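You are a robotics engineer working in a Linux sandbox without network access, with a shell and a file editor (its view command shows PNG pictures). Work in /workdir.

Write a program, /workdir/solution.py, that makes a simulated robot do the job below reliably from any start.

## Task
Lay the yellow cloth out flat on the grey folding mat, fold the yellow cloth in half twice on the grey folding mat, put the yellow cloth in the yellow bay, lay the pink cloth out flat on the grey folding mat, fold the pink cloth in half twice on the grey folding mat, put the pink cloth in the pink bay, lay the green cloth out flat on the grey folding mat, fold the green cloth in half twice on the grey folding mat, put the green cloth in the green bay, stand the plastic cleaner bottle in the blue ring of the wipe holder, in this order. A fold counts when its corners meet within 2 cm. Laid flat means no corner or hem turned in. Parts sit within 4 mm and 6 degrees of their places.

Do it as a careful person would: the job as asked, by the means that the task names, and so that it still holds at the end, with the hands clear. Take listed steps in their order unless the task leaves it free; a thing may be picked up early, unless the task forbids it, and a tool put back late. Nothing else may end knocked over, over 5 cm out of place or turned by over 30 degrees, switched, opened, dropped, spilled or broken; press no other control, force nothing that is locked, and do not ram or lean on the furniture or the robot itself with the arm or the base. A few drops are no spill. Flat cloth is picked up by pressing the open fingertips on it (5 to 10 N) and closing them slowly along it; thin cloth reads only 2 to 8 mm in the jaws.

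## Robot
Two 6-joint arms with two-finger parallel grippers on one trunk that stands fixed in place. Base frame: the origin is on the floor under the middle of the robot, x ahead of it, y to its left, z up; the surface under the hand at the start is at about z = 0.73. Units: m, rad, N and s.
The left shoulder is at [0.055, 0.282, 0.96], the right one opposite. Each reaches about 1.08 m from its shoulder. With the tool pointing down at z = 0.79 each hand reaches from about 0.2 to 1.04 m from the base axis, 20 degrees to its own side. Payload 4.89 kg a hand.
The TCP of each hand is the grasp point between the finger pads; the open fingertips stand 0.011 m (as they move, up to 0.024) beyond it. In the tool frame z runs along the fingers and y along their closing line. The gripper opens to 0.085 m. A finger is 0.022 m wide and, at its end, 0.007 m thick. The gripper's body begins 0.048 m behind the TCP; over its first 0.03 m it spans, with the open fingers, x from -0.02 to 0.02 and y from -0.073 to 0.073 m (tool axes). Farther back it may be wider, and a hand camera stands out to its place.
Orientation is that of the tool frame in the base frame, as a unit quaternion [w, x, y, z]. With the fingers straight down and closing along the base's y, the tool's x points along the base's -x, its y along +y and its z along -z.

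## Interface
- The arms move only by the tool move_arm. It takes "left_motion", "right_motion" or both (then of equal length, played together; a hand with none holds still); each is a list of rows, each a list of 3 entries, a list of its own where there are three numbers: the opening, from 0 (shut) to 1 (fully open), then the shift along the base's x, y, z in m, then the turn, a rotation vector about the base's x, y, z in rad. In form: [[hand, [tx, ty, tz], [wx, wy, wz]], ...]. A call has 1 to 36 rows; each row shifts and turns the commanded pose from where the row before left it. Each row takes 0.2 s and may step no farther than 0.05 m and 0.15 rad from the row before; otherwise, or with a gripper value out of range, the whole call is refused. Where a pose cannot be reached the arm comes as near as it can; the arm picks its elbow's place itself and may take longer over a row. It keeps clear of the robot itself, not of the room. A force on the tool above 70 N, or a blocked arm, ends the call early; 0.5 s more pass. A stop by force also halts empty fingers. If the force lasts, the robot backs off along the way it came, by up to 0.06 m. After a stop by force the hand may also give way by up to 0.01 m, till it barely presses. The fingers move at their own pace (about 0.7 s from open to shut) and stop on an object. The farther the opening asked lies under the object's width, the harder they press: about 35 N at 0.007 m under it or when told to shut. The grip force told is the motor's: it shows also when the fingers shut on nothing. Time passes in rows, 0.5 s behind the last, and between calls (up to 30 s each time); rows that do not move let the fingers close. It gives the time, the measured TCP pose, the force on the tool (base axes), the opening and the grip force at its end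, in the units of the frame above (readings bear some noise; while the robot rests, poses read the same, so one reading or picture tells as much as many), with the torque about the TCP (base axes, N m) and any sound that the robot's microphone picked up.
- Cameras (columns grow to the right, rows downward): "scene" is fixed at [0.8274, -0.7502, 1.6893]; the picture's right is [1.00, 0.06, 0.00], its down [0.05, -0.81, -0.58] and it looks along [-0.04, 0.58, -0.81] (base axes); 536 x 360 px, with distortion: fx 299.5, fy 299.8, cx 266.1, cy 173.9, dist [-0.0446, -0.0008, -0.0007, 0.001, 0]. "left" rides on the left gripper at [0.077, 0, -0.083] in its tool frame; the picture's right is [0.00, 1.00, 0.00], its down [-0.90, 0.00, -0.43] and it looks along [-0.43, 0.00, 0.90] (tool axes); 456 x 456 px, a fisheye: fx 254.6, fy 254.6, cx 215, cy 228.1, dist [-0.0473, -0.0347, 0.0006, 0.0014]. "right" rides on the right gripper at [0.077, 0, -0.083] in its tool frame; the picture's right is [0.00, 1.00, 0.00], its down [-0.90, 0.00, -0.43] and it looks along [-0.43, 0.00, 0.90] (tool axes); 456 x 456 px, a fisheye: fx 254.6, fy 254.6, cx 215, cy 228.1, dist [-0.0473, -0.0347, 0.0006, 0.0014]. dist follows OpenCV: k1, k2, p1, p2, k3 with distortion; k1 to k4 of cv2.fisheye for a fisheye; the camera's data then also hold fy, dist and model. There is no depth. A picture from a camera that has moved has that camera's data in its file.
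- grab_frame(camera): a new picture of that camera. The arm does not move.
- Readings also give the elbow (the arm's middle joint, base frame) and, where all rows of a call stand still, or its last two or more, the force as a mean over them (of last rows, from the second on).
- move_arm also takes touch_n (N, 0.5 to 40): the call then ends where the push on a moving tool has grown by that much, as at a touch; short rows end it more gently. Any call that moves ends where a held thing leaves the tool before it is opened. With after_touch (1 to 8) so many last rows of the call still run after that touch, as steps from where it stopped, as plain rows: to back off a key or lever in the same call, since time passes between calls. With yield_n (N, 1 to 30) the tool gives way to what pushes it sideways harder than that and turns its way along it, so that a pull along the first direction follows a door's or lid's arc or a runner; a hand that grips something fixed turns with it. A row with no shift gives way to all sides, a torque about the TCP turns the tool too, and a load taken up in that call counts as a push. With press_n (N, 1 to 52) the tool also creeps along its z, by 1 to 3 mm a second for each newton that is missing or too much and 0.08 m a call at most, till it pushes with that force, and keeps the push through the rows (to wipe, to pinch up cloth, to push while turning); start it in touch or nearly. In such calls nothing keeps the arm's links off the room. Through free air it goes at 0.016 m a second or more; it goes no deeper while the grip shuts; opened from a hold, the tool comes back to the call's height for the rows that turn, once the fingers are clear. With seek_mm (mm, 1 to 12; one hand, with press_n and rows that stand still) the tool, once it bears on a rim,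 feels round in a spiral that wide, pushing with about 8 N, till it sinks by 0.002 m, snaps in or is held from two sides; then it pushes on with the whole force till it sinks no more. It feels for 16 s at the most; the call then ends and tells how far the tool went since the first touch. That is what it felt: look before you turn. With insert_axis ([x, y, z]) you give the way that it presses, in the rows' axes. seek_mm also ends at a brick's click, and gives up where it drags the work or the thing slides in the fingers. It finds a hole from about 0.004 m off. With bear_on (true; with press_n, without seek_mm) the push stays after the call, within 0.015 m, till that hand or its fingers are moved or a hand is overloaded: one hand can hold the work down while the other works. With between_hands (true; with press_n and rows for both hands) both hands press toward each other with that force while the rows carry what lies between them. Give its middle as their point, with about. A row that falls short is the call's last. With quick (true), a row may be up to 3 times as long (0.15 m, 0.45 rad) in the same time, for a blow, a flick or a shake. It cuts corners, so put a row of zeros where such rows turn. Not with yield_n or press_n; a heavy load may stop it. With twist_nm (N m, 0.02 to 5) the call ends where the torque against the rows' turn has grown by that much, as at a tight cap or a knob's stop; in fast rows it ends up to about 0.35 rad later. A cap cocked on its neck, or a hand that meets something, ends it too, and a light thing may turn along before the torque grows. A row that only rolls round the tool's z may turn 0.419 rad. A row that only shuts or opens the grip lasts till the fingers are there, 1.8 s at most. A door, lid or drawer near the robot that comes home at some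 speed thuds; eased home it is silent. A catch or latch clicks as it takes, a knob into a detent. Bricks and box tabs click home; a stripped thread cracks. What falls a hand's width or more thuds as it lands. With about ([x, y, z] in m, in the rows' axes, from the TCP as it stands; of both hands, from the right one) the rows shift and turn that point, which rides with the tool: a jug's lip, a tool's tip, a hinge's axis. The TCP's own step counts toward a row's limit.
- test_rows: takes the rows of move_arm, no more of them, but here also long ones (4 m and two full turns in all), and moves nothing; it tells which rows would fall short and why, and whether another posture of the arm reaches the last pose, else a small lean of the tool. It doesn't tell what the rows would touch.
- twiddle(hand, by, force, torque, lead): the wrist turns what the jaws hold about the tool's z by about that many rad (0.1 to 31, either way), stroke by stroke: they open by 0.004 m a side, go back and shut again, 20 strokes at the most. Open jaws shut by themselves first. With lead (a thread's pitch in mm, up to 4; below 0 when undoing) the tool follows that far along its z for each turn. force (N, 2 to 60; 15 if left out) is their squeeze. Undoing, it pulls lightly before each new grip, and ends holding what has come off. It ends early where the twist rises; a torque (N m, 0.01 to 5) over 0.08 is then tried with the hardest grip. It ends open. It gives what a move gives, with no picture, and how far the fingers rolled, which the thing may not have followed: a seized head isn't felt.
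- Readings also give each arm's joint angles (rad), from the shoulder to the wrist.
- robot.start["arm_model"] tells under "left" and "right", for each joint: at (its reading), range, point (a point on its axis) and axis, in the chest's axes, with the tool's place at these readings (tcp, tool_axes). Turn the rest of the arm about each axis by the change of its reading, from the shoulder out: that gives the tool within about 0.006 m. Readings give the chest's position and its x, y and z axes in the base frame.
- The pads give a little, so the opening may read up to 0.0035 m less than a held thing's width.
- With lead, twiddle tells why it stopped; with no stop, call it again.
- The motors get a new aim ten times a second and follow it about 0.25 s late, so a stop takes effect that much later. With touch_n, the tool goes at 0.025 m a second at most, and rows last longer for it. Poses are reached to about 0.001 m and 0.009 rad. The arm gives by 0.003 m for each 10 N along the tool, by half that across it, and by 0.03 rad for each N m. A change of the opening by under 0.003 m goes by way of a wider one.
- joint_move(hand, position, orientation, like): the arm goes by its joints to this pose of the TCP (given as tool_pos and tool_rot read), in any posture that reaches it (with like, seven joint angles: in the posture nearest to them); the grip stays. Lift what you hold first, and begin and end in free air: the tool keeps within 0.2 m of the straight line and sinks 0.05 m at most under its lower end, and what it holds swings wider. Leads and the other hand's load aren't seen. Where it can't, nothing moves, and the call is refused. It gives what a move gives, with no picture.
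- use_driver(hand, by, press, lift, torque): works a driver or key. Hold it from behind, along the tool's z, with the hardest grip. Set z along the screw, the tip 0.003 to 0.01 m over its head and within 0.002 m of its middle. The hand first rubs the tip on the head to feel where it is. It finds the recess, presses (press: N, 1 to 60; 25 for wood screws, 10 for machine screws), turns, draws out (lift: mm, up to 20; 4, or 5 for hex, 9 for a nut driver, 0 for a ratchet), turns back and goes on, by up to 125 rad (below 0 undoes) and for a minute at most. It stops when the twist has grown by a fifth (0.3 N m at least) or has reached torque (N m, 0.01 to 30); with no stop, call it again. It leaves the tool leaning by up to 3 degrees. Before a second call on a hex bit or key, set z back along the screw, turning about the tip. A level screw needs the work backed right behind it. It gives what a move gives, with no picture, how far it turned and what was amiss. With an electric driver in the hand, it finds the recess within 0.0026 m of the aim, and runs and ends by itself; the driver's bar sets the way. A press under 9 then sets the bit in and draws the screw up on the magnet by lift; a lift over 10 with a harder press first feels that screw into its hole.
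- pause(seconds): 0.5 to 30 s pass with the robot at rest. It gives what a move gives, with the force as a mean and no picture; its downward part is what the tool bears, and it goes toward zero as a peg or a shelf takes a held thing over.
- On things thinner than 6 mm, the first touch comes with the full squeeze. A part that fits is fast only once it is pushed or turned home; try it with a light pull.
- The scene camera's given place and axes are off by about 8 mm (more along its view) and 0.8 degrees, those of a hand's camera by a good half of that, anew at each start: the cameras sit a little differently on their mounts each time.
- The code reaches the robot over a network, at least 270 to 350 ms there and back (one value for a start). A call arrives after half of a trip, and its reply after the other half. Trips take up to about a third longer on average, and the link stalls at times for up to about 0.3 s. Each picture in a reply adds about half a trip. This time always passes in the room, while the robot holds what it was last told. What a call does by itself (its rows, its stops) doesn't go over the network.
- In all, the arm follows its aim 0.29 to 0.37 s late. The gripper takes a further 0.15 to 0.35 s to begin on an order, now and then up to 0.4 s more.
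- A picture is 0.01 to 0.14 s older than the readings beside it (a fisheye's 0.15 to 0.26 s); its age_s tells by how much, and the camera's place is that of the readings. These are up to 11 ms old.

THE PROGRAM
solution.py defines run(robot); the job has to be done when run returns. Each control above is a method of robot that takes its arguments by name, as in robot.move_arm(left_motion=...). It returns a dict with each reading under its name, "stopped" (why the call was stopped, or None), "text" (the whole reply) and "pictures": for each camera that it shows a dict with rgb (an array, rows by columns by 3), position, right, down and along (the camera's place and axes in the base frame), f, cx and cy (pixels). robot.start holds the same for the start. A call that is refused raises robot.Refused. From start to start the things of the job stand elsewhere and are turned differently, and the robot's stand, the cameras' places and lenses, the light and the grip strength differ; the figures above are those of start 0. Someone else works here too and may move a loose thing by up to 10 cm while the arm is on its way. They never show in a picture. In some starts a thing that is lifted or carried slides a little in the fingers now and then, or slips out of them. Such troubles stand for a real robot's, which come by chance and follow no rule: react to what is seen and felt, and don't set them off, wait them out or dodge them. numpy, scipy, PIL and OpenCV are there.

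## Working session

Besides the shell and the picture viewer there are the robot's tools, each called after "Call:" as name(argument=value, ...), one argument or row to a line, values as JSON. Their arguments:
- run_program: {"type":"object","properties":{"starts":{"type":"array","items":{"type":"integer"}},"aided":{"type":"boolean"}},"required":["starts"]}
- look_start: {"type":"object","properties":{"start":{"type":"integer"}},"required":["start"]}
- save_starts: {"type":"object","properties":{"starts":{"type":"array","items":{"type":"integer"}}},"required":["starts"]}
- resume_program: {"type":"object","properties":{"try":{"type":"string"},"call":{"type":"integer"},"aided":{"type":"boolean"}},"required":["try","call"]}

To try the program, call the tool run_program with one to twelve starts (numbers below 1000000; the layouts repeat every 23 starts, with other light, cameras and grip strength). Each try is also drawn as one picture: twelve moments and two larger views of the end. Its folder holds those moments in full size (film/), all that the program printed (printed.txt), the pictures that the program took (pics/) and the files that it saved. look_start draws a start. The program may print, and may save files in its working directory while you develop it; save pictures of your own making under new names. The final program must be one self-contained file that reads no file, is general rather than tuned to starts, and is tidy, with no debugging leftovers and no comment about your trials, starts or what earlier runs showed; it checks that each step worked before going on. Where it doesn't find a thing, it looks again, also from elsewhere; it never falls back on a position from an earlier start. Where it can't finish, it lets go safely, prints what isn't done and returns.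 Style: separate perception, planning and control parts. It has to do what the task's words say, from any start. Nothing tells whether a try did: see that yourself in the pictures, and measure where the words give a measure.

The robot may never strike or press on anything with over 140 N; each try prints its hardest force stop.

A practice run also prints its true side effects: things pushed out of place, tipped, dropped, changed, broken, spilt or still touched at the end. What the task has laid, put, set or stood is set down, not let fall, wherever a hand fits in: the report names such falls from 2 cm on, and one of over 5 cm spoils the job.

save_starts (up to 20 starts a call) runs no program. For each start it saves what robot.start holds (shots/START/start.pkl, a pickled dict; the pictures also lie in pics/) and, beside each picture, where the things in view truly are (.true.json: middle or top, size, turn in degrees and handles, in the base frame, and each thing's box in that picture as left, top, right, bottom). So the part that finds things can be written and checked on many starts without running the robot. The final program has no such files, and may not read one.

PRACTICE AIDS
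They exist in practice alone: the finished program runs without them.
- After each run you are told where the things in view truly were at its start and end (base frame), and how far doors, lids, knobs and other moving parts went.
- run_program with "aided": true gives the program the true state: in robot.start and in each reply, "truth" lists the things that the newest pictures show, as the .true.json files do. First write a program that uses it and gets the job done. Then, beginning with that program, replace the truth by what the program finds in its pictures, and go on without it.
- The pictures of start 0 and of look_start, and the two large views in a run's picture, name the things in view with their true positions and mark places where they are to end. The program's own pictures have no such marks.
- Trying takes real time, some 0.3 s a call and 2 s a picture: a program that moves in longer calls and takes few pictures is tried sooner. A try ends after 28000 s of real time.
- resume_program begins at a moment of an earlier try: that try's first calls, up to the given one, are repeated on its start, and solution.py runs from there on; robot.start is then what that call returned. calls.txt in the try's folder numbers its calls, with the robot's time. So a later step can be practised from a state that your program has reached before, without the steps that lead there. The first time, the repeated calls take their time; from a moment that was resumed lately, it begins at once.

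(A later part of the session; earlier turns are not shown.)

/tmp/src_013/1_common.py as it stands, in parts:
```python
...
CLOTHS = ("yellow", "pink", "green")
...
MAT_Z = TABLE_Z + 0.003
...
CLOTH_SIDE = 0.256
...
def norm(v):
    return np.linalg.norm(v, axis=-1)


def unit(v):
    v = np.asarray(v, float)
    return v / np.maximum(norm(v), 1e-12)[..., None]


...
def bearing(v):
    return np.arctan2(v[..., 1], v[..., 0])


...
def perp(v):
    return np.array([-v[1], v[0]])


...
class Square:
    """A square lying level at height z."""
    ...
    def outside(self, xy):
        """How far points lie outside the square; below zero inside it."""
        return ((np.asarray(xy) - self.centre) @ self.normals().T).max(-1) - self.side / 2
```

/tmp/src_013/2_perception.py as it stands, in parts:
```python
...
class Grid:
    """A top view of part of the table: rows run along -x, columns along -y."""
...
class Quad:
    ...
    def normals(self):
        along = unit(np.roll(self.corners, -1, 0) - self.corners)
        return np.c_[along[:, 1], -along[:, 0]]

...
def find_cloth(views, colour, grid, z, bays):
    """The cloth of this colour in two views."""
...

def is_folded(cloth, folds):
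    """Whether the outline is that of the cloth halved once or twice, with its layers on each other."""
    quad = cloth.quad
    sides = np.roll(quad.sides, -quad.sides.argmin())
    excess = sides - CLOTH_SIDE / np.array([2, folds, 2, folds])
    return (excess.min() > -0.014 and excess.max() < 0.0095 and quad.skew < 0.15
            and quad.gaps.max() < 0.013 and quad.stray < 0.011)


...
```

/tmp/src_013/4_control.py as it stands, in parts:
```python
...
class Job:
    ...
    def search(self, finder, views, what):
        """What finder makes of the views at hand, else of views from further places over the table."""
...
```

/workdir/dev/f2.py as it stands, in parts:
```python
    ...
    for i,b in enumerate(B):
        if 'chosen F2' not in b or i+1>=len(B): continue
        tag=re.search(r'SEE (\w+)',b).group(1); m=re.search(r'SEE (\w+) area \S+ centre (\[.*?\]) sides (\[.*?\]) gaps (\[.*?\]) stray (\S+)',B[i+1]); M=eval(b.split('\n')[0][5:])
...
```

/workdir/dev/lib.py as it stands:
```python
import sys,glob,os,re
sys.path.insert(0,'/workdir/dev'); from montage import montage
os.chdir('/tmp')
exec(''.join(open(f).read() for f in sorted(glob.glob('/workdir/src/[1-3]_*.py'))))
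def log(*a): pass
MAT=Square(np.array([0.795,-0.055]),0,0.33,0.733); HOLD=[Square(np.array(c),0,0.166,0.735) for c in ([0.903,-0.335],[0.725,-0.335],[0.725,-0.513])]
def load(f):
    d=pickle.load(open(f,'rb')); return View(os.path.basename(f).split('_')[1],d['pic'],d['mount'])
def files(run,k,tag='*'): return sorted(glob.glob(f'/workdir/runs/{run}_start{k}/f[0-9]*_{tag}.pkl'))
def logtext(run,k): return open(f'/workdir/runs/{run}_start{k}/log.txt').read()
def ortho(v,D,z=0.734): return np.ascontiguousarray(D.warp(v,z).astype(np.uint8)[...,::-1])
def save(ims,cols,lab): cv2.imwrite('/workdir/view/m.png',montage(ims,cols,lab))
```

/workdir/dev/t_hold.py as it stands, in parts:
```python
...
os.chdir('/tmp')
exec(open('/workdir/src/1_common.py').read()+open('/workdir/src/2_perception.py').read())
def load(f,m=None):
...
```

View /workdir/view/m.png

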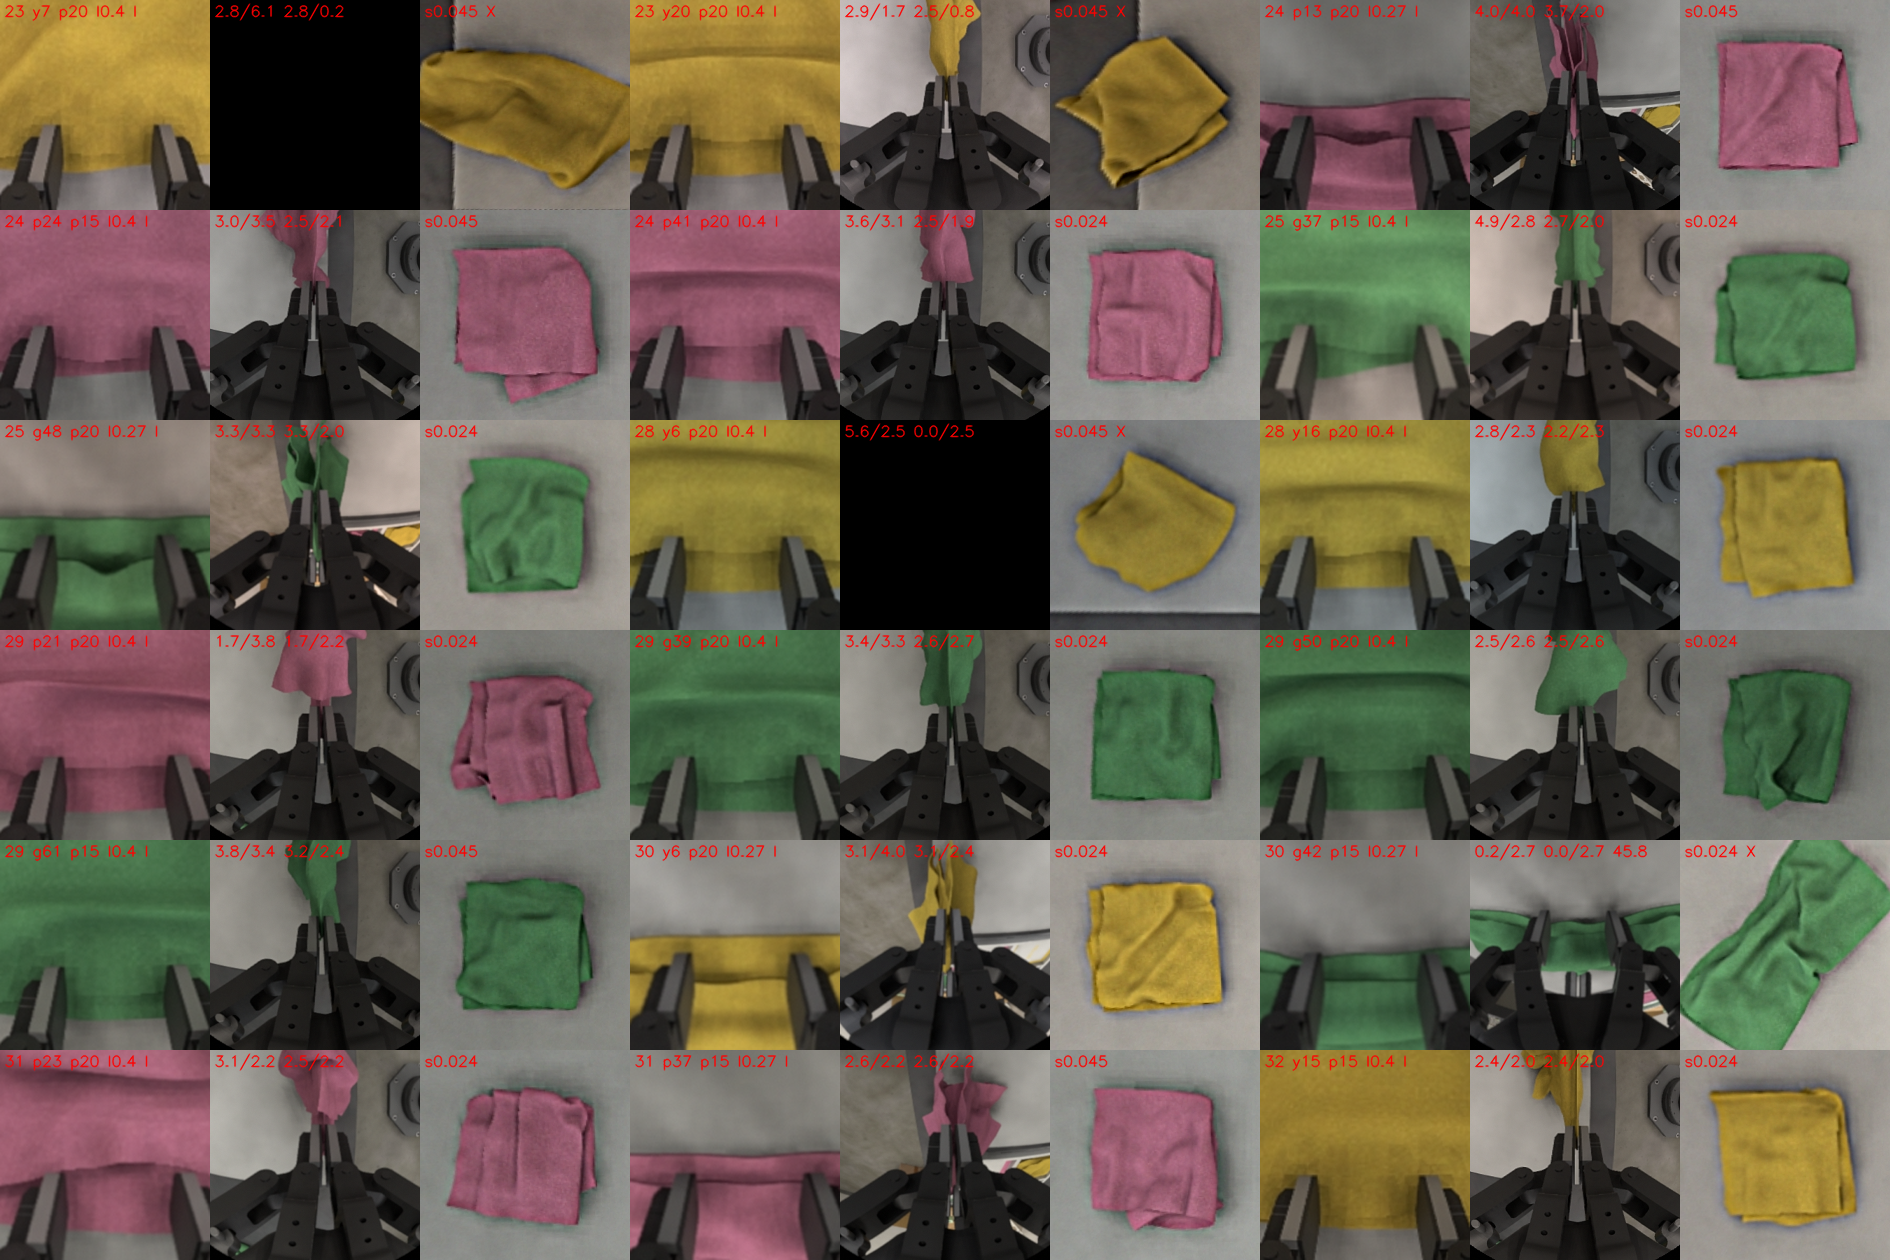

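```bash
cd /workdir && cat dev/tw.py && python3 dev/tw.py 013 0.00125 8
```

```text
"""python3 dev/tw.py RUN STEP COLS [k:regex..] : states after a tow that were not flat"""
exec(open('/workdir/dev/lib.py').read())
run,step,cols=sys.argv[1],float(sys.argv[2]),int(sys.argv[3]); ims=[];lab=[]
sel=sys.argv[4:] or [d.split('start')[-1] for d in sorted(glob.glob(f'/workdir/runs/{run}_start*'))]
for a in sel:
    k,_,pat=a.partition(':'); B=re.split(r'\n(?=MODE)',logtext(run,k))
    for i,b in enumerate(B[:-1]):
        if 'chosen TOW' not in b: continue
        m=re.search(r'SEE (\w+) area \S+ centre (\[.*?\]) sides (\[.*?\]) gaps (\[.*?\]) stray (\S+) skew (\S+)',B[i+1])
        if not m or 'FOLDS None' not in B[i+1] or not re.search(pat,m.group(1)): continue
        V=[load(f) for f in files(run,k,m.group(1)) if 'scene' not in f][-2:]; D=Grid(eval(m.group(2)),0.148,step)
        A,C=[ortho(v,D) for v in V]; im=np.hstack([A[:,:A.shape[1]//2],C[:,A.shape[1]//2:]])
        g=im.astype(np.float32); im=np.clip(g+1.0*(g-cv2.GaussianBlur(g,(0,0),6)),0,255).astype(np.uint8)
        t='s%.0f g%.0f y%.0f k%s'%(1000*min(eval(m.group(3))),1000*max(eval(m.group(4))),1000*float(m.group(5)),m.group(6)[1:4])
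        cv2.putText(im,t,(25,im.shape[0]//2),0,0.45,(0,0,0),1,cv2.LINE_AA)
        cv2.putText(im,k+' '+m.group(1)+' L%d'%eval(b.split('\n')[0][5:]).get('lengthwise',0),(25,im.shape[0]//2-20),0,0.45,(0,0,0),1,cv2.LINE_AA)
        ims.append(im); lab.append('')
print(len(ims)); save(ims,cols,lab)
63
```

View /workdir/view/m.png

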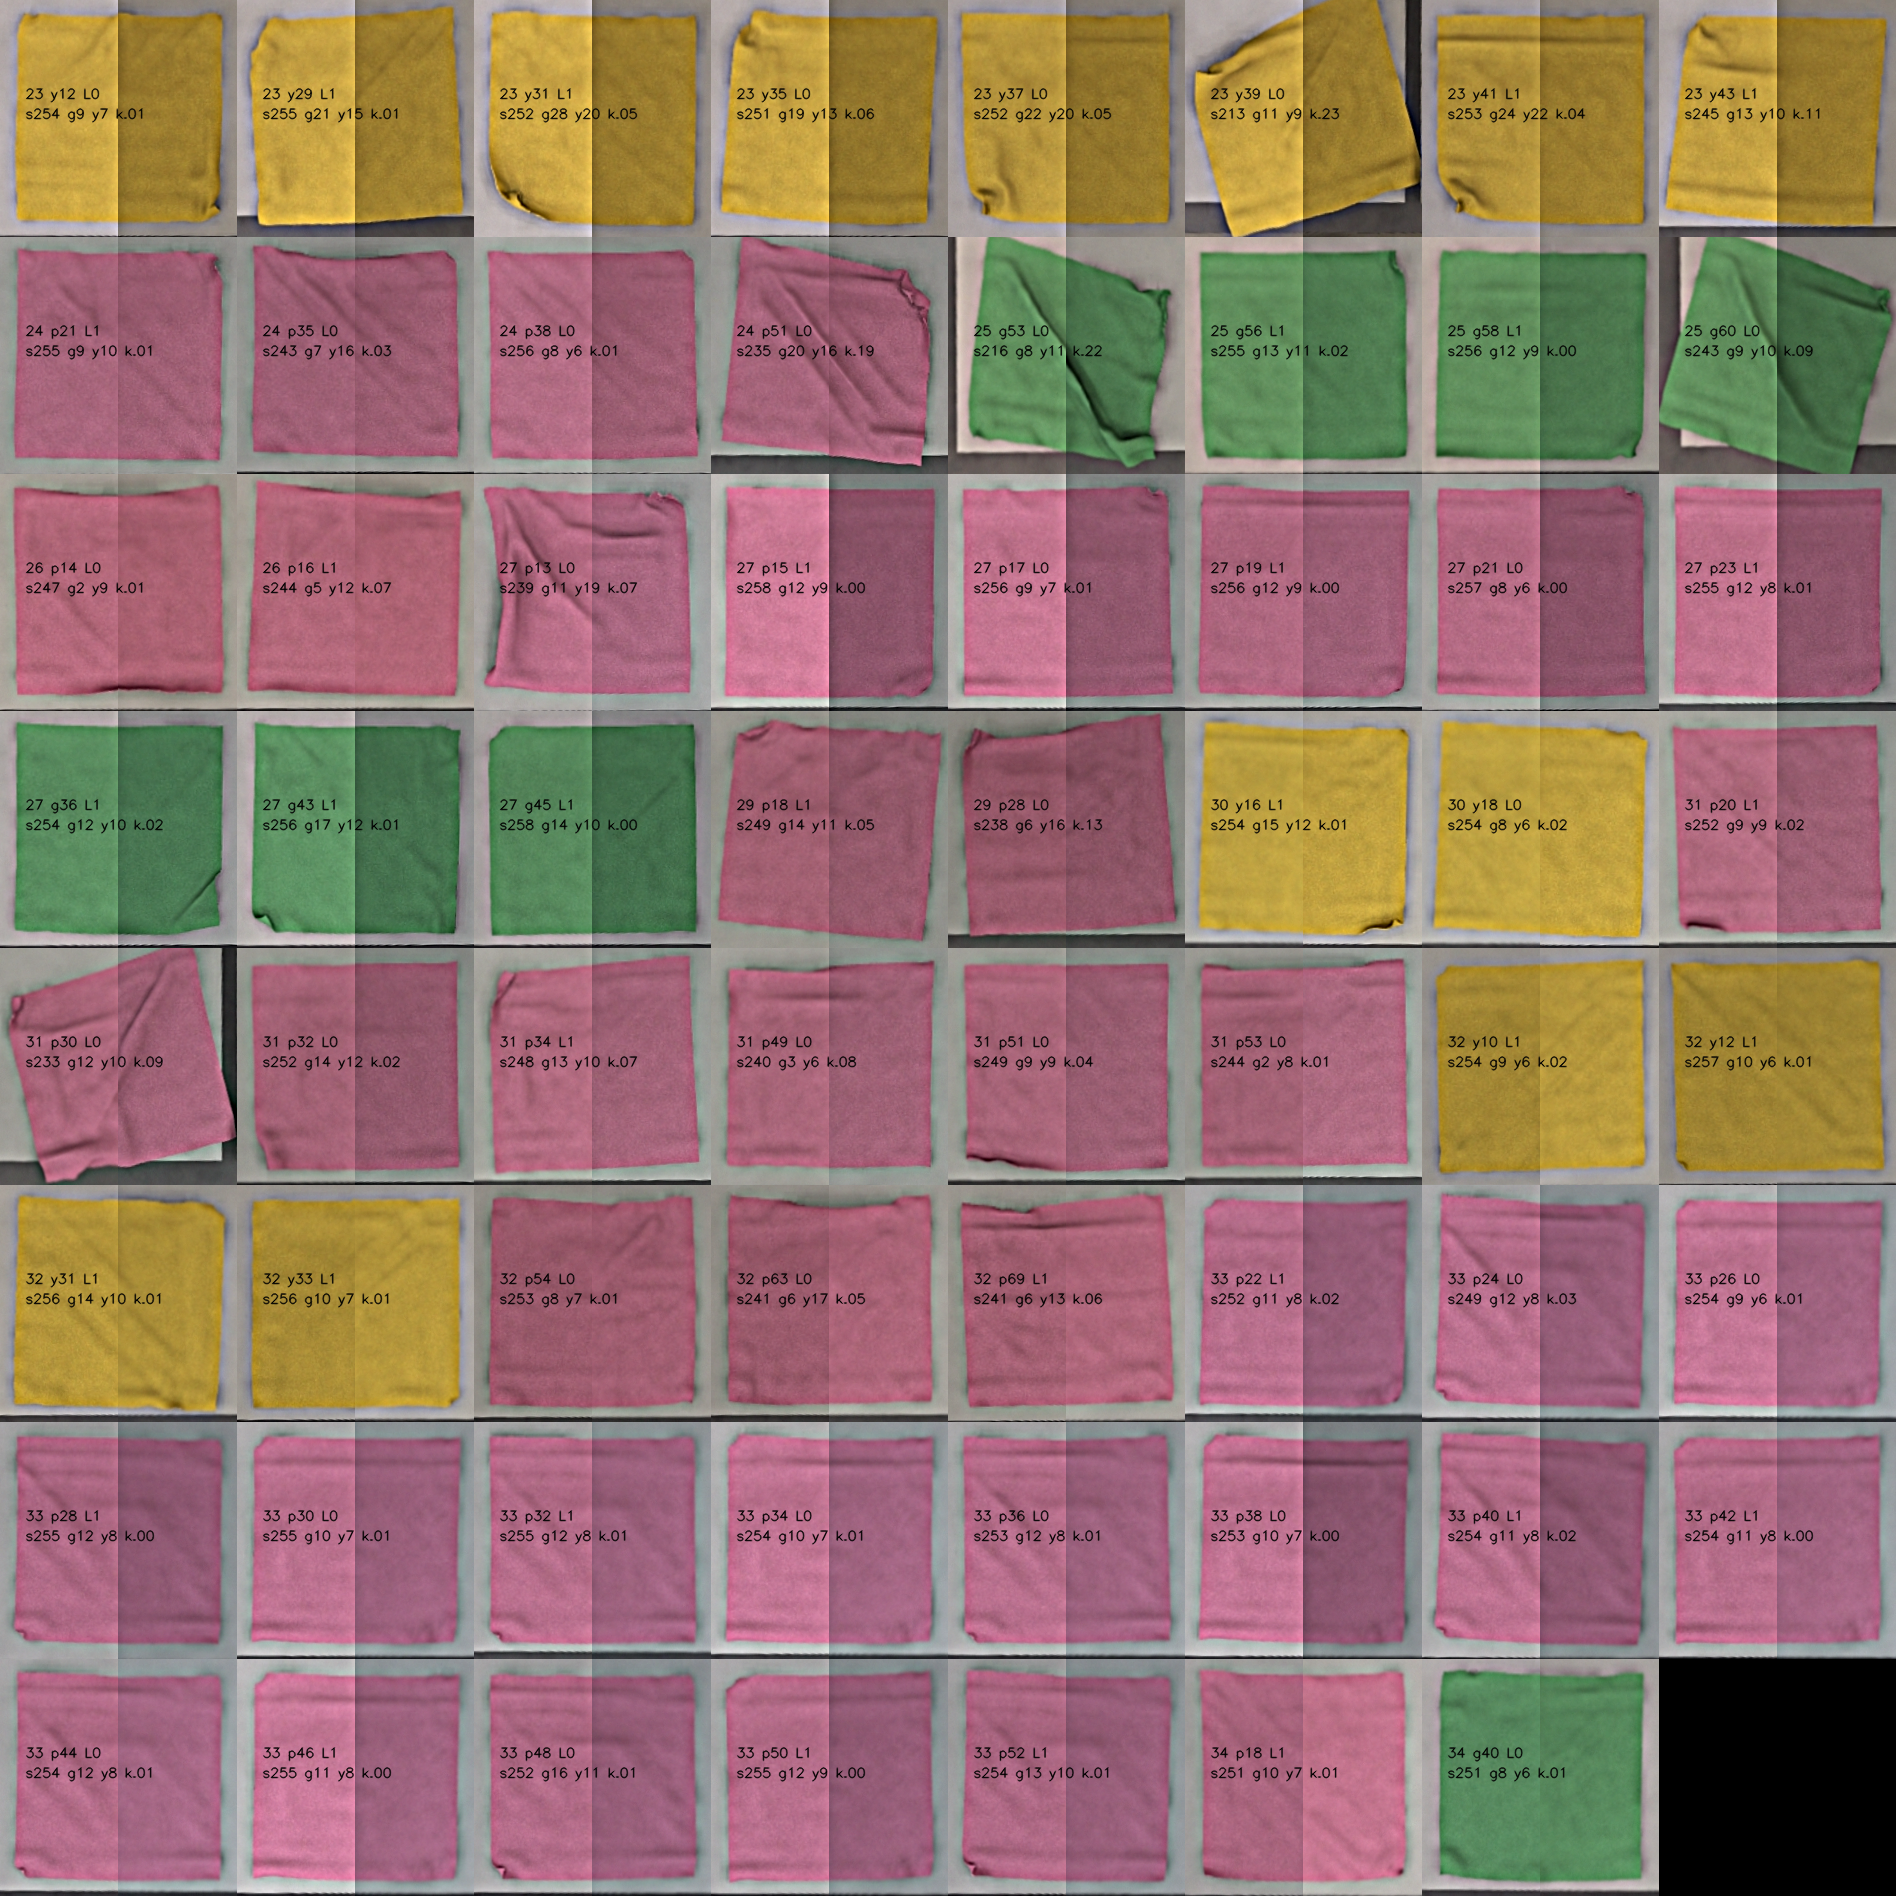

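```bash
cd /workdir && cat dev/ps.py; python3 dev/ps.py 013 | tail -30; grep -n -A14 "chosen ST" runs/013_start27/log.txt | cut -c1-260 | tail -32; cat dev/mock.py
```

```text
"""python3 dev/ps.py RUN : grip (gap, force) after closing, easing, lifting"""
import re,glob,sys,numpy as np
R=[]
for d in sorted(glob.glob(f'/workdir/runs/{sys.argv[1]}_start*')):
    for b in re.split(r'\n(?=MODE)',open(d+'/log.txt').read()):
        if 'PINCH' not in b: continue
        ch=re.search(r'chosen ([A-Z]+\d?)',b).group(1); calls=[]
        for l in b.splitlines():
            if l.startswith('t '): calls.append({'t':float(l.split()[1]),'l':l})
            elif ' gap ' in l and l.startswith('  '): calls[-1][l.split()[0]]=(1000*float(l.split()[-2]),float(l.split()[-1]),eval(re.search(r' F (\[.*?\])',l).group(1))[2])
            elif l.startswith('PINCH'): i=len(calls)-1
        for h in ('left','right'):
            if h in calls[i] and i+1<len(calls) and h in calls[i+1] and calls[i][h][0]>1.3:
                R.append(dict(k=d.split('start')[-1],tag=re.search(r'SEE (\w+)',b).group(1),ch=ch,h=h,dt=calls[i-1]['t']-calls[i-2]['t'],a=calls[i-1][h],b=calls[i][h],c=calls[i+1][h],slip='SETBACK' in b))
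if __name__=='__main__':
    print(len(R))
    for lo,hi in ((1.3,2),(2,2.5),(2.5,3),(3,4),(4,5),(5,6.5),(6.5,20)):
        for weak in (0,1):
            S=[r for r in R if lo<=r['b'][0]<hi and (r['b'][1]<15)==weak]
            if S: print(lo,hi,'weak' if weak else 'firm',len(S),'dt %.1f'%np.mean([r['dt'] for r in S]),'Fa %.1f Fb %.1f Fz %.1f %.1f'%tuple(np.median([(r['a'][1],r['b'][1],r['a'][2],r['b'][2]) for r in S],0)),'after lift: gap %.1f'%np.median([r['c'][0] for r in S]),'still weak',sum(r['c'][1]<15 for r in S),'lost',sum(r['c'][0]<1 for r in S))
    for r in R:
        if r['c'][0]<1 or r['ch']=='ST': print(r['k'],r['tag'],r['ch'],r['h'],'%.1f'%r['dt'],[tuple(round(x,1) for x in r[q]) for q in 'abc'])
25 y8 ST right 3.6 [(8.0, 7.9, 7.3), (7.5, 6.6, 4.5), (6.4, 4.0, 0.0)]
25 p19 ST right 3.6 [(7.6, 6.8, 7.5), (6.9, 4.8, 5.4), (3.3, 24.6, -1.3)]
25 g30 ST right 3.6 [(7.6, 4.3, 8.2), (7.3, 4.0, 5.3), (0.0, 14.7, -1.0)]
25 g64 ST right 3.6 [(8.5, 6.7, 9.2), (7.3, 4.2, 4.1), (0.0, 15.8, 0.0)]
26 y6 ST right 3.6 [(3.3, 23.1, 8.0), (3.3, 22.8, 3.6), (3.3, 22.6, 0.2)]
26 p20 ST right 3.6 [(3.2, 22.5, 8.0), (3.2, 22.7, 4.0), (3.2, 22.5, -0.6)]
26 g29 F1 right 6.6 [(5.8, 3.0, 8.9), (5.7, 2.6, 4.0), (0.0, 17.7, -0.9)]
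26 g37 ST right 4.2 [(3.2, 22.6, 7.9), (3.2, 22.9, 4.3), (3.2, 22.8, -1.1)]
27 y7 ST right 3.7 [(6.7, 9.4, 10.3), (4.8, 5.1, 4.2), (3.9, 2.4, 0.3)]
27 p27 ST right 3.6 [(3.5, 6.7, 7.2), (3.5, 6.7, 4.5), (3.5, 6.3, 0.4)]
27 g36 P2 left 6.5 [(6.6, 4.4, 9.2), (6.0, 3.2, 3.9), (0.0, 16.3, -1.3)]
27 g49 ST right 3.6 [(2.8, 3.8, 8.6), (2.8, 3.5, 3.5), (2.8, 3.4, -0.4)]
28 y6 F2 left 7.0 [(6.5, 5.8, 10.3), (5.6, 3.2, 3.6), (0.0, 17.7, -1.3)]
28 y25 ST right 3.5 [(8.7, 21.4, 7.3), (9.3, 21.1, 2.8), (8.9, 21.8, -0.1)]
28 y33 ST right 4.2 [(3.2, 21.9, 7.6), (3.2, 22.0, 4.5), (3.2, 21.8, -0.6)]
28 p41 ST right 3.6 [(7.4, 9.8, 9.5), (3.2, 21.9, 4.7), (3.2, 21.5, -0.6)]
28 g50 ST right 3.5 [(7.9, 7.6, 6.7), (6.2, 4.1, 4.9), (3.3, 21.4, -0.4)]
29 y8 ST right 4.1 [(3.2, 33.9, 8.5), (3.2, 33.5, 5.2), (3.2, 34.1, -0.1)]
29 p32 ST right 3.4 [(3.1, 33.8, 8.6), (3.1, 33.8, 4.5), (3.1, 33.8, -0.3)]
29 g68 S0 right 6.5 [(2.7, 5.4, 9.6), (2.4, 5.0, 3.3), (0.8, 34.1, 0.2)]
30 y22 ST right 3.5 [(2.6, 44.5, 8.1), (2.6, 44.3, 5.8), (2.6, 44.9, 0.1)]
30 p33 ST right 3.6 [(3.7, 13.6, 8.1), (3.4, 12.0, 2.4), (3.4, 11.9, 0.4)]
30 g50 ST right 4.2 [(3.2, 44.8, 7.9), (3.2, 44.3, 6.2), (3.2, 45.1, -0.4)]
31 y8 ST right 3.5 [(3.4, 12.7, 7.6), (3.4, 13.4, 4.6), (3.4, 13.7, -0.2)]
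32 y37 ST right 3.7 [(6.7, 11.2, 8.0), (6.1, 7.5, 6.6), (2.3, 39.8, -0.4)]
33 y8 ST right 3.6 [(5.2, 28.9, 9.3), (4.3, 25.7, 3.6), (3.6, 42.0, -0.3)]
34 y7 ST right 3.6 [(6.1, 9.5, 7.2), (3.1, 25.9, 4.4), (3.1, 25.9, -0.9)]
34 p30 ST right 3.6 [(6.9, 9.8, 8.5), (6.0, 7.6, 5.0), (3.5, 25.7, -0.3)]
34 g35 P2 right 6.6 [(8.1, 10.8, 9.9), (7.8, 10.0, 4.0), (0.2, 21.4, 1.5)]
34 g44 ST right 4.2 [(3.1, 25.5, 9.6), (3.1, 26.1, 4.9), (3.1, 26.1, 0.4)]
--
723:chosen ST {'right': ([0.821, -0.054], 1.56)}
724-t 673.4 real 2366 rows 17 {} []
725-     left [0.6002, 0.3804, 1.0115] err [0.2, 0.4, 0.5] yaw 0.00 lean 0.00 F [-0.6, -0.1, 0.5] gap 0.085 0.0
726-     right [0.8231, -0.0546, 0.7588] err [0.4, -0.7, -0.6] yaw 1.56 lean 0.06 F [-0.8, 0.1, -0.1] gap 0.0417 0.0
727-t 677.0 real 2394 rows 13 {'press_n': 9.0} []
728-     right [0.8032, -0.0544, 0.7606] err [1.5, -0.6, 1.2] yaw 1.56 lean 0.06 F [2.5, -1.5, 7.2] gap 0.0035 6.7
729-t 678.5 real 2407 rows 2 {} []
730-     right [0.8022, -0.0543, 0.7612] err [-1.0, 0.1, 0.1] yaw 1.56 lean 0.05 F [2.5, -1.5, 4.5] gap 0.0035 6.7
731-PINCH {'right': 0.0035}
732-t 682.0 real 2438 rows 12 {} []
733-     right [0.6094, -0.3354, 0.9256] err [-2.0, 0.6, -3.8] yaw 1.57 lean 0.06 F [0.3, 0.3, 0.4] gap 0.0035 6.3
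734-t 684.5 real 2458 rows 7 {} []
735-     right [0.7827, -0.3361, 0.7665] err [0.0, -0.1, -3.1] yaw 1.57 lean 0.46 F [-0.4, -0.9, -0.6] gap 0.0035 6.3
736-t 690.3 real 2473 rows 24 {} []
737-     left [0.8054, 0.0546, 0.9759] err [-0.3, -0.1, -0.1] yaw 0.00 lean 0.00 F [0.3, -0.1, -1.6] gap 0.085 0.0
--
1348:chosen ST {'right': ([0.822, -0.062], 1.55)}
1349-t 1250.9 real 4770 rows 17 {} []
1350-     left [0.5993, 0.3804, 1.0106] err [-0.7, 0.4, -0.4] yaw 0.00 lean 0.00 F [-0.2, 0.5, -0.4] gap 0.085 0.0
1351-     right [0.8244, -0.0626, 0.7596] err [0.7, -0.7, 0.2] yaw 1.55 lean 0.06 F [0.0, -0.5, -1.2] gap 0.0421 0.0
1352-t 1254.5 real 4788 rows 13 {'press_n': 9.0} []
1353-     right [0.8045, -0.0622, 0.7598] err [1.8, -0.6, 0.4] yaw 1.55 lean 0.06 F [2.2, -1.8, 8.6] gap 0.0028 3.8
1354-t 1255.9 real 4794 rows 2 {} []
1355-     right [0.8032, -0.0617, 0.7602] err [-1.3, 0.5, -0.1] yaw 1.55 lean 0.06 F [1.6, -1.2, 3.5] gap 0.0028 3.5
1356-PINCH {'right': 0.0028}
1357-t 1260.0 real 4811 rows 16 {} []
1358-     right [0.6088, -0.5133, 0.9275] err [-2.6, 1.2, -1.9] yaw 1.57 lean 0.06 F [-0.3, 0.2, -0.4] gap 0.0028 3.4
1359-t 1262.4 real 4821 rows 7 {} []
1360-     right [0.7816, -0.5136, 0.768] err [-1.1, 0.9, -1.6] yaw 1.57 lean 0.46 F [0.2, -0.1, 0.7] gap 0.0028 3.0
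1361-t 1268.2 real 4828 rows 24 {} []
1362-     left [0.8067, 0.0545, 0.9758] err [1.0, -0.2, -0.2] yaw 0.00 lean 0.00 F [-0.9, 0.6, 0.1] gap 0.0846 0.1
"""Kinematic stand-in for the robot: checks row limits and reach, draws a flat world. For smoke tests only."""
import sys, os, pickle, json, runpy, tempfile, shutil
import numpy as np, cv2
from scipy.spatial.transform import Rotation as R
B=runpy.run_path('/workdir/dev/base.py')
class Refused(Exception): pass
COL={'pink':(190,100,130),'green':(60,140,80),'yellow':(190,160,40)}
sq=lambda c,h:np.array(c)+np.array(h)*np.array([[1,1],[1,-1],[-1,-1],[-1,1]])
BAY={'yellow':[0.903,-0.335],'pink':[0.725,-0.335],'green':[0.725,-0.513]}
PILE={'yellow':[0.74,0.22],'pink':[0.97,0.2],'green':[0.814,0.395]}
KITE=np.array([[0.745,-0.2],[0.82,0.06],[0.75,0.14],[0.68,0.07]])
def rot(P,a):
    c=P.mean(0); return c+(P-c)@np.array([[np.cos(a),np.sin(a)],[-np.sin(a),np.cos(a)]])
SEQ=[None,KITE,np.array([[0.88,-0.18],[0.85,0.06],[0.72,0.12],[0.63,-0.1]]),sq([0.687,-0.055],[0.098,0.128]),sq([0.785,-0.055],0.128),rot(sq([0.783,-0.055],[0.065,0.128]),0.9),sq([0.775,-0.055],0.065),"bay"]
class Mock:
    Refused=Refused
    def __init__(s,k=0):
        s.start=pickle.load(open(f'/workdir/shots/{k}/start.pkl','rb'))
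        T={t['name']:t for t in json.load(open(f'/workdir/shots/{k}/pics/000_scene.true.json'))['things']}
        s.bottle=np.array([*T['plastic cleaner bottle']['centre'][:2],0.73]); s.inhand=None
        s.p={h:np.array(s.start[h+'_tool_pos']) for h in B['HANDS']}
        s.R={h:R.from_quat(np.roll(s.start[h+'_tool_rot'],-1)) for h in B['HANDS']}
        s.g={h:1 for h in B['HANDS']}; s.t=0; s.stage={c:0 for c in COL}; s.held=None
        s.G=B['Grid']([0.9,0],np.array([0.5,0.8]),0.001); s.draw()
    def shape(s,c):
        P=SEQ[min(s.stage[c],7)]
        return np.array(PILE[c])+0.075*np.array([[1,0.1],[0,-1],[-1,0],[0.1,1]]) if P is None else sq(BAY[c],0.062) if isinstance(P,str) else P
    def cur(s): return next((c for c in ('yellow','pink','green') if s.stage[c]<7),'green')
    def draw(s):
        w=np.full(s.G.shape+(3,),85,np.uint8)
        def poly(P,c): cv2.fillPoly(w,[np.round(s.G.px(np.array(P))).astype(np.int32)],c)
        poly(sq([0.291,0],[0.3,0.8]),(110,105,95)); poly(sq([0.795,-0.055],0.165),(175,175,172)); poly(sq([0.814,-0.424],0.184),(200,200,200))
        for c,p in BAY.items(): poly(sq(p,0.083),COL[c]); poly(sq(p,0.068),(200,200,200))
        for c in COL: poly(s.shape(c),COL[c])
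        s.w=w
    def reply(s,stopped=None,**kw):
        r=dict(stopped=stopped,text='',time_s=round(s.t,1),pictures={})
        for h in s.p:
            r[h+'_tool_pos']=s.p[h].tolist(); r[h+'_tool_rot']=np.roll(s.R[h].as_quat(),1).tolist()
            r[h+'_ft_force']=r[h+'_mean force']=[0,0,6.0 if 'press_n' in kw else 0]; r[h+'_moment']=[0,0,0]
            r[h+'_finger_gap']=max(s.g[h]*0.085,0.049 if s.inhand is not None and h=='right' else 0.003); r[h+'_finger_force']=30*(s.g[h]==0)
        return r
    def move_arm(s,left_motion=None,right_motion=None,**kw):
        M={h:m for h,m in (('left',left_motion),('right',right_motion)) if m is not None}
        assert len({len(m) for m in M.values()})==1
        json.dumps([M,kw]); n=len(next(iter(M.values()))); assert 1<=n<=36
        worst={h:1 for h in M}; near=1; stopped=None
        for i in range(n):
            for h,m in M.items():
                g,d,w=m[i]; assert 0<=g<=1 and np.linalg.norm(d)<=0.05 and np.linalg.norm(w)<=0.15,(m[i])
                if 'touch_n' in kw and len(M)==2: d=np.array(d)*0.2; stopped='as much as was asked'
                s.p[h]=s.p[h]+d; s.R[h]=R.from_rotvec(w)*s.R[h]
                if s.inhand is not None and h=='right':
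                    s.bottle=s.p[h]+s.inhand
                    if s.bottle[2]<0.735 and 'touch_n' in kw: s.p[h][2]+=0.735-s.bottle[2]; s.bottle[2]=0.735; stopped='as much as was asked'
                    if g>0.6: s.inhand=None
                elif h=='right' and g<0.55<s.g[h] and np.linalg.norm(s.p[h][:2]-s.bottle[:2])<0.02: s.inhand=s.bottle-s.p[h]
                elif g==0 and s.g[h]>0: s.held=s.cur()
                elif g>0 and s.g[h]==0 and s.held: s.stage[s.held]+=1; s.held=None; s.draw()
                s.g[h]=g; worst[h]=min(worst[h],B['reach_margin'](h,s.p[h],s.R[h]))
            near=min(near,np.linalg.norm(s.p['left']-s.p['right']))
        s.t+=0.2*n+1.2
        if 'press_n' in kw and len(M)==2 and all(np.linalg.norm(np.sum([r[1] for r in m],0))>0.07 for m in M.values()):
            c=s.cur(); s.stage[c]+=1; s.draw()
        for h in M:
            if worst[h]<0.001: print('t',round(s.t,1),'REACH',h,round(worst[h],3),s.p[h].round(3))
        if near<0.14: print('t',round(s.t,1),'NEAR',near)
        return s.reply(stopped,**kw)
    def pause(s,seconds): s.t+=seconds; return s.reply()
    def grab_frame(s,camera):
        pic=dict(s.start['pictures'][camera]); s.t+=0.5
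        if camera!='scene':
            T=s.R[camera]; pic['position']=s.p[camera]+T.apply([0.077,0,-0.083]); pic['right']=T.apply([0,1,0]); pic['down']=T.apply([-0.903,0,-0.4296]); pic['along']=T.apply([-0.4296,0,0.903])
        v=B['View'](pic); H,W=pic['rgb'].shape[:2]
        m=s.G.px(v.on_plane(np.indices((H,W))[::-1].reshape(2,-1).T,0.733)).reshape(H,W,2).astype(np.float32)
        im=cv2.remap(s.w,m,None,cv2.INTER_LINEAR)
        def cyl(c,r,z0,z1,col):
            P=np.array([[c[0]+r*np.cos(a),c[1]+r*np.sin(a),z] for a in np.arange(0,6.3,0.2) for z in (z0,z1)])
            if (B['unit'](P[0]-v.place)@v.axes[2])>0.4: cv2.fillPoly(im,[cv2.convexHull(np.round(v.project(P)*8).astype(np.int32))],col,shift=3)
        cyl([0.903,-0.513],0.035,0.735,0.77,(25,85,150)); b=s.bottle; cyl(b,0.025,b[2],b[2]+0.1,(200,200,200)); cyl(b,0.0125,b[2]+0.11,b[2]+0.132,(200,50,15))
        pic['rgb']=im
        return dict(pictures={camera:pic},stopped=None,text='')
if __name__=='__main__':
    d='/tmp/mock'; shutil.rmtree(d,ignore_errors=True); os.makedirs(d); os.chdir(d)
    m=Mock(int(sys.argv[1]))
    runpy.run_path('/workdir/solution.py')['run'](m); print('t',round(m.t),m.stage,m.bottle.round(3))
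    if os.path.exists('log.txt'):
        L=open('log.txt').read()
        if 'Traceback' in L: print(L[L.index('Traceback'):])
        print(''.join(l for l in L.splitlines(True) if 'SETBACK' in l),end='')
```

```bash
cd /workdir && python3 - <<'EOF'
import re
def sub(path, a, b, n=1):
    s=open(path).read(); assert s.count(a)>=1,(path,a); assert n!=1 or s.count(a)==1,(path,a,s.count(a)); open(path,'w').write(s.replace(a,b))
P='src/2_perception.py'; L='src/3_planning.py'; C='src/4_control.py'
sub(P,'''def is_folded(cloth, folds):
    """Whether the outline is that of the cloth halved once or twice, with its layers on each other."""
    quad = cloth.quad
    sides = np.roll(quad.sides, -quad.sides.argmin())
    excess = sides - CLOTH_SIDE / np.array([2, folds, 2, folds])
    return (excess.min() > -0.014 and excess.max() < 0.0095 and quad.skew < 0.15
            and quad.gaps.max() < 0.013 and quad.stray < 0.011)
''','''def find_flaws(cloth):
    """Where an outline falls short of the whole square: by how much, at which point of it, and the way out."""
    def square(x):
        return Square(x[:2], x[2], CLOTH_SIDE, MAT_Z)

    guess = [*cloth.quad.centre, bearing(cloth.quad.normals[0])]
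    whole = square(least_squares(lambda x: square(x).outside(cloth.outline[::8]), guess, loss="cauchy", f_scale=0.0015).x)
    flaws = []
    for normal, share in product(whole.normals(), (*np.linspace(-0.7, 0.7, 9), 1.0)):
        xy = whole.centre + CLOTH_SIDE / 2 * (normal + share * perp(normal))
        flaws.append((norm(cloth.outline - xy).min(), xy, unit(normal + (share == 1) * perp(normal))))
    return sorted(flaws, key=lambda flaw: -flaw[0])


def is_halved(cloth):
    """Whether the outline is that of the cloth folded once, with its layers on each other."""
    quad = cloth.quad
    excess = np.roll(quad.sides, -quad.sides.argmin()) - CLOTH_SIDE / np.array([2, 1, 2, 1])
    return (np.abs(excess).max() < 0.014 and excess[::2].max() < 0.0095 and quad.skew < 0.15
            and quad.gaps.max() < 0.014 and quad.stray < 0.011)


def is_quartered(cloth, crease, middle):
    """Whether the outline is that of the cloth folded twice, with its layers on each other.

    The last crease lies toward crease; the corner near middle is the cloth's middle, and may be round.
    """
    quad = cloth.quad
    depth, width = (np.ptp(cloth.outline @ normal) - CLOTH_SIDE / 2
                    for normal in np.roll(quad.normals, -np.argmax(quad.normals @ crease), 0)[:2])
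    gaps = np.delete(quad.gaps, norm(quad.corners - middle).argmin())
    log('QUART', depth, width, gaps, cloth.area / (CLOTH_SIDE / 2) ** 2, quad.skew)  #DBG
    return (-0.008 < depth < 0.014 and -0.008 < width < 0.017 and gaps.max() < 0.014 and quad.skew < 0.17
            and cloth.area > 0.9 * (CLOTH_SIDE / 2) ** 2)
''')
EOF
cat > dev/q.py <<'EOF'
"""python3 dev/q.py RUN.. : measures of twice folded cloths, with pictures sorted by the new rule"""
exec(open('/workdir/dev/lib.py').read())
import pickle
R=[]
BAYS=dict(zip(CLOTHS,HOLD))
for run in sys.argv[1:]:
  for d in sorted(glob.glob(f'/workdir/runs/{run}_start*'),key=lambda d:int(d.split('start')[-1])):
    k=d.split('start')[-1]; B=re.split(r'\n(?=MODE)',logtext(run,k))
    for i,b in enumerate(B[:-1]):
        if 'chosen F2' not in b or 'SETBACK' in b: continue
        m=re.search(r'SEE (\w+) area \S+ centre (\[.*?\])',B[i+1])
        if not m: continue
        tag=m.group(1); V=[load(f) for f in files(run,k,tag) if 'scene' not in f][-2:]; c=np.array(eval(m.group(2)))
        col={x[0]:x for x in CLOTHS}[tag[0]]
        cl=find_cloth(V,col,Grid(c,0.15,0.001),0.733,BAYS)
        R.append((k,tag,'FOLDS 2' in B[i+1],cl,V,c))
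pickle.dump(R,open('/tmp/q.pkl','wb')) if 0 else None
ims=[];lab=[]
for k,tag,ok,cl,V,c in R:
    q=cl.quad; way=np.array([1.,0]); mid=c+[0.064,-0.064]
    depth,width=(np.ptp(cl.outline@n)-CLOTH_SIDE/2 for n in np.roll(q.normals,-np.argmax(q.normals@way),0)[:2])
    gaps=np.delete(q.gaps,norm(q.corners-mid).argmin()); new=is_quartered(cl,way,mid)
    g=ortho(V[0],Grid(c,0.09,0.18/200),0.737).astype(np.float32); im=np.clip(g+1.5*(g-cv2.GaussianBlur(g,(0,0),4)),0,255).astype(np.uint8)
    cv2.putText(im,'d%.0f w%.0f g%.0f a%.2f'%(depth*1e3,width*1e3,gaps.max()*1e3,cl.area/0.128**2),(25,100),0,0.42,(0,0,0),1,cv2.LINE_AA)
    ims.append((not new,not ok,len(ims),im,f'{k} {tag} {"ok" if ok else "no"} {"OK" if new else "NO"}'))
ims.sort(key=lambda x:x[:3]); save([x[3] for x in ims],9,[x[4] for x in ims]); print(len(ims),sum(not x[0] for x in ims))
EOF
python3 dev/q.py 013
```

```text
46 30
```

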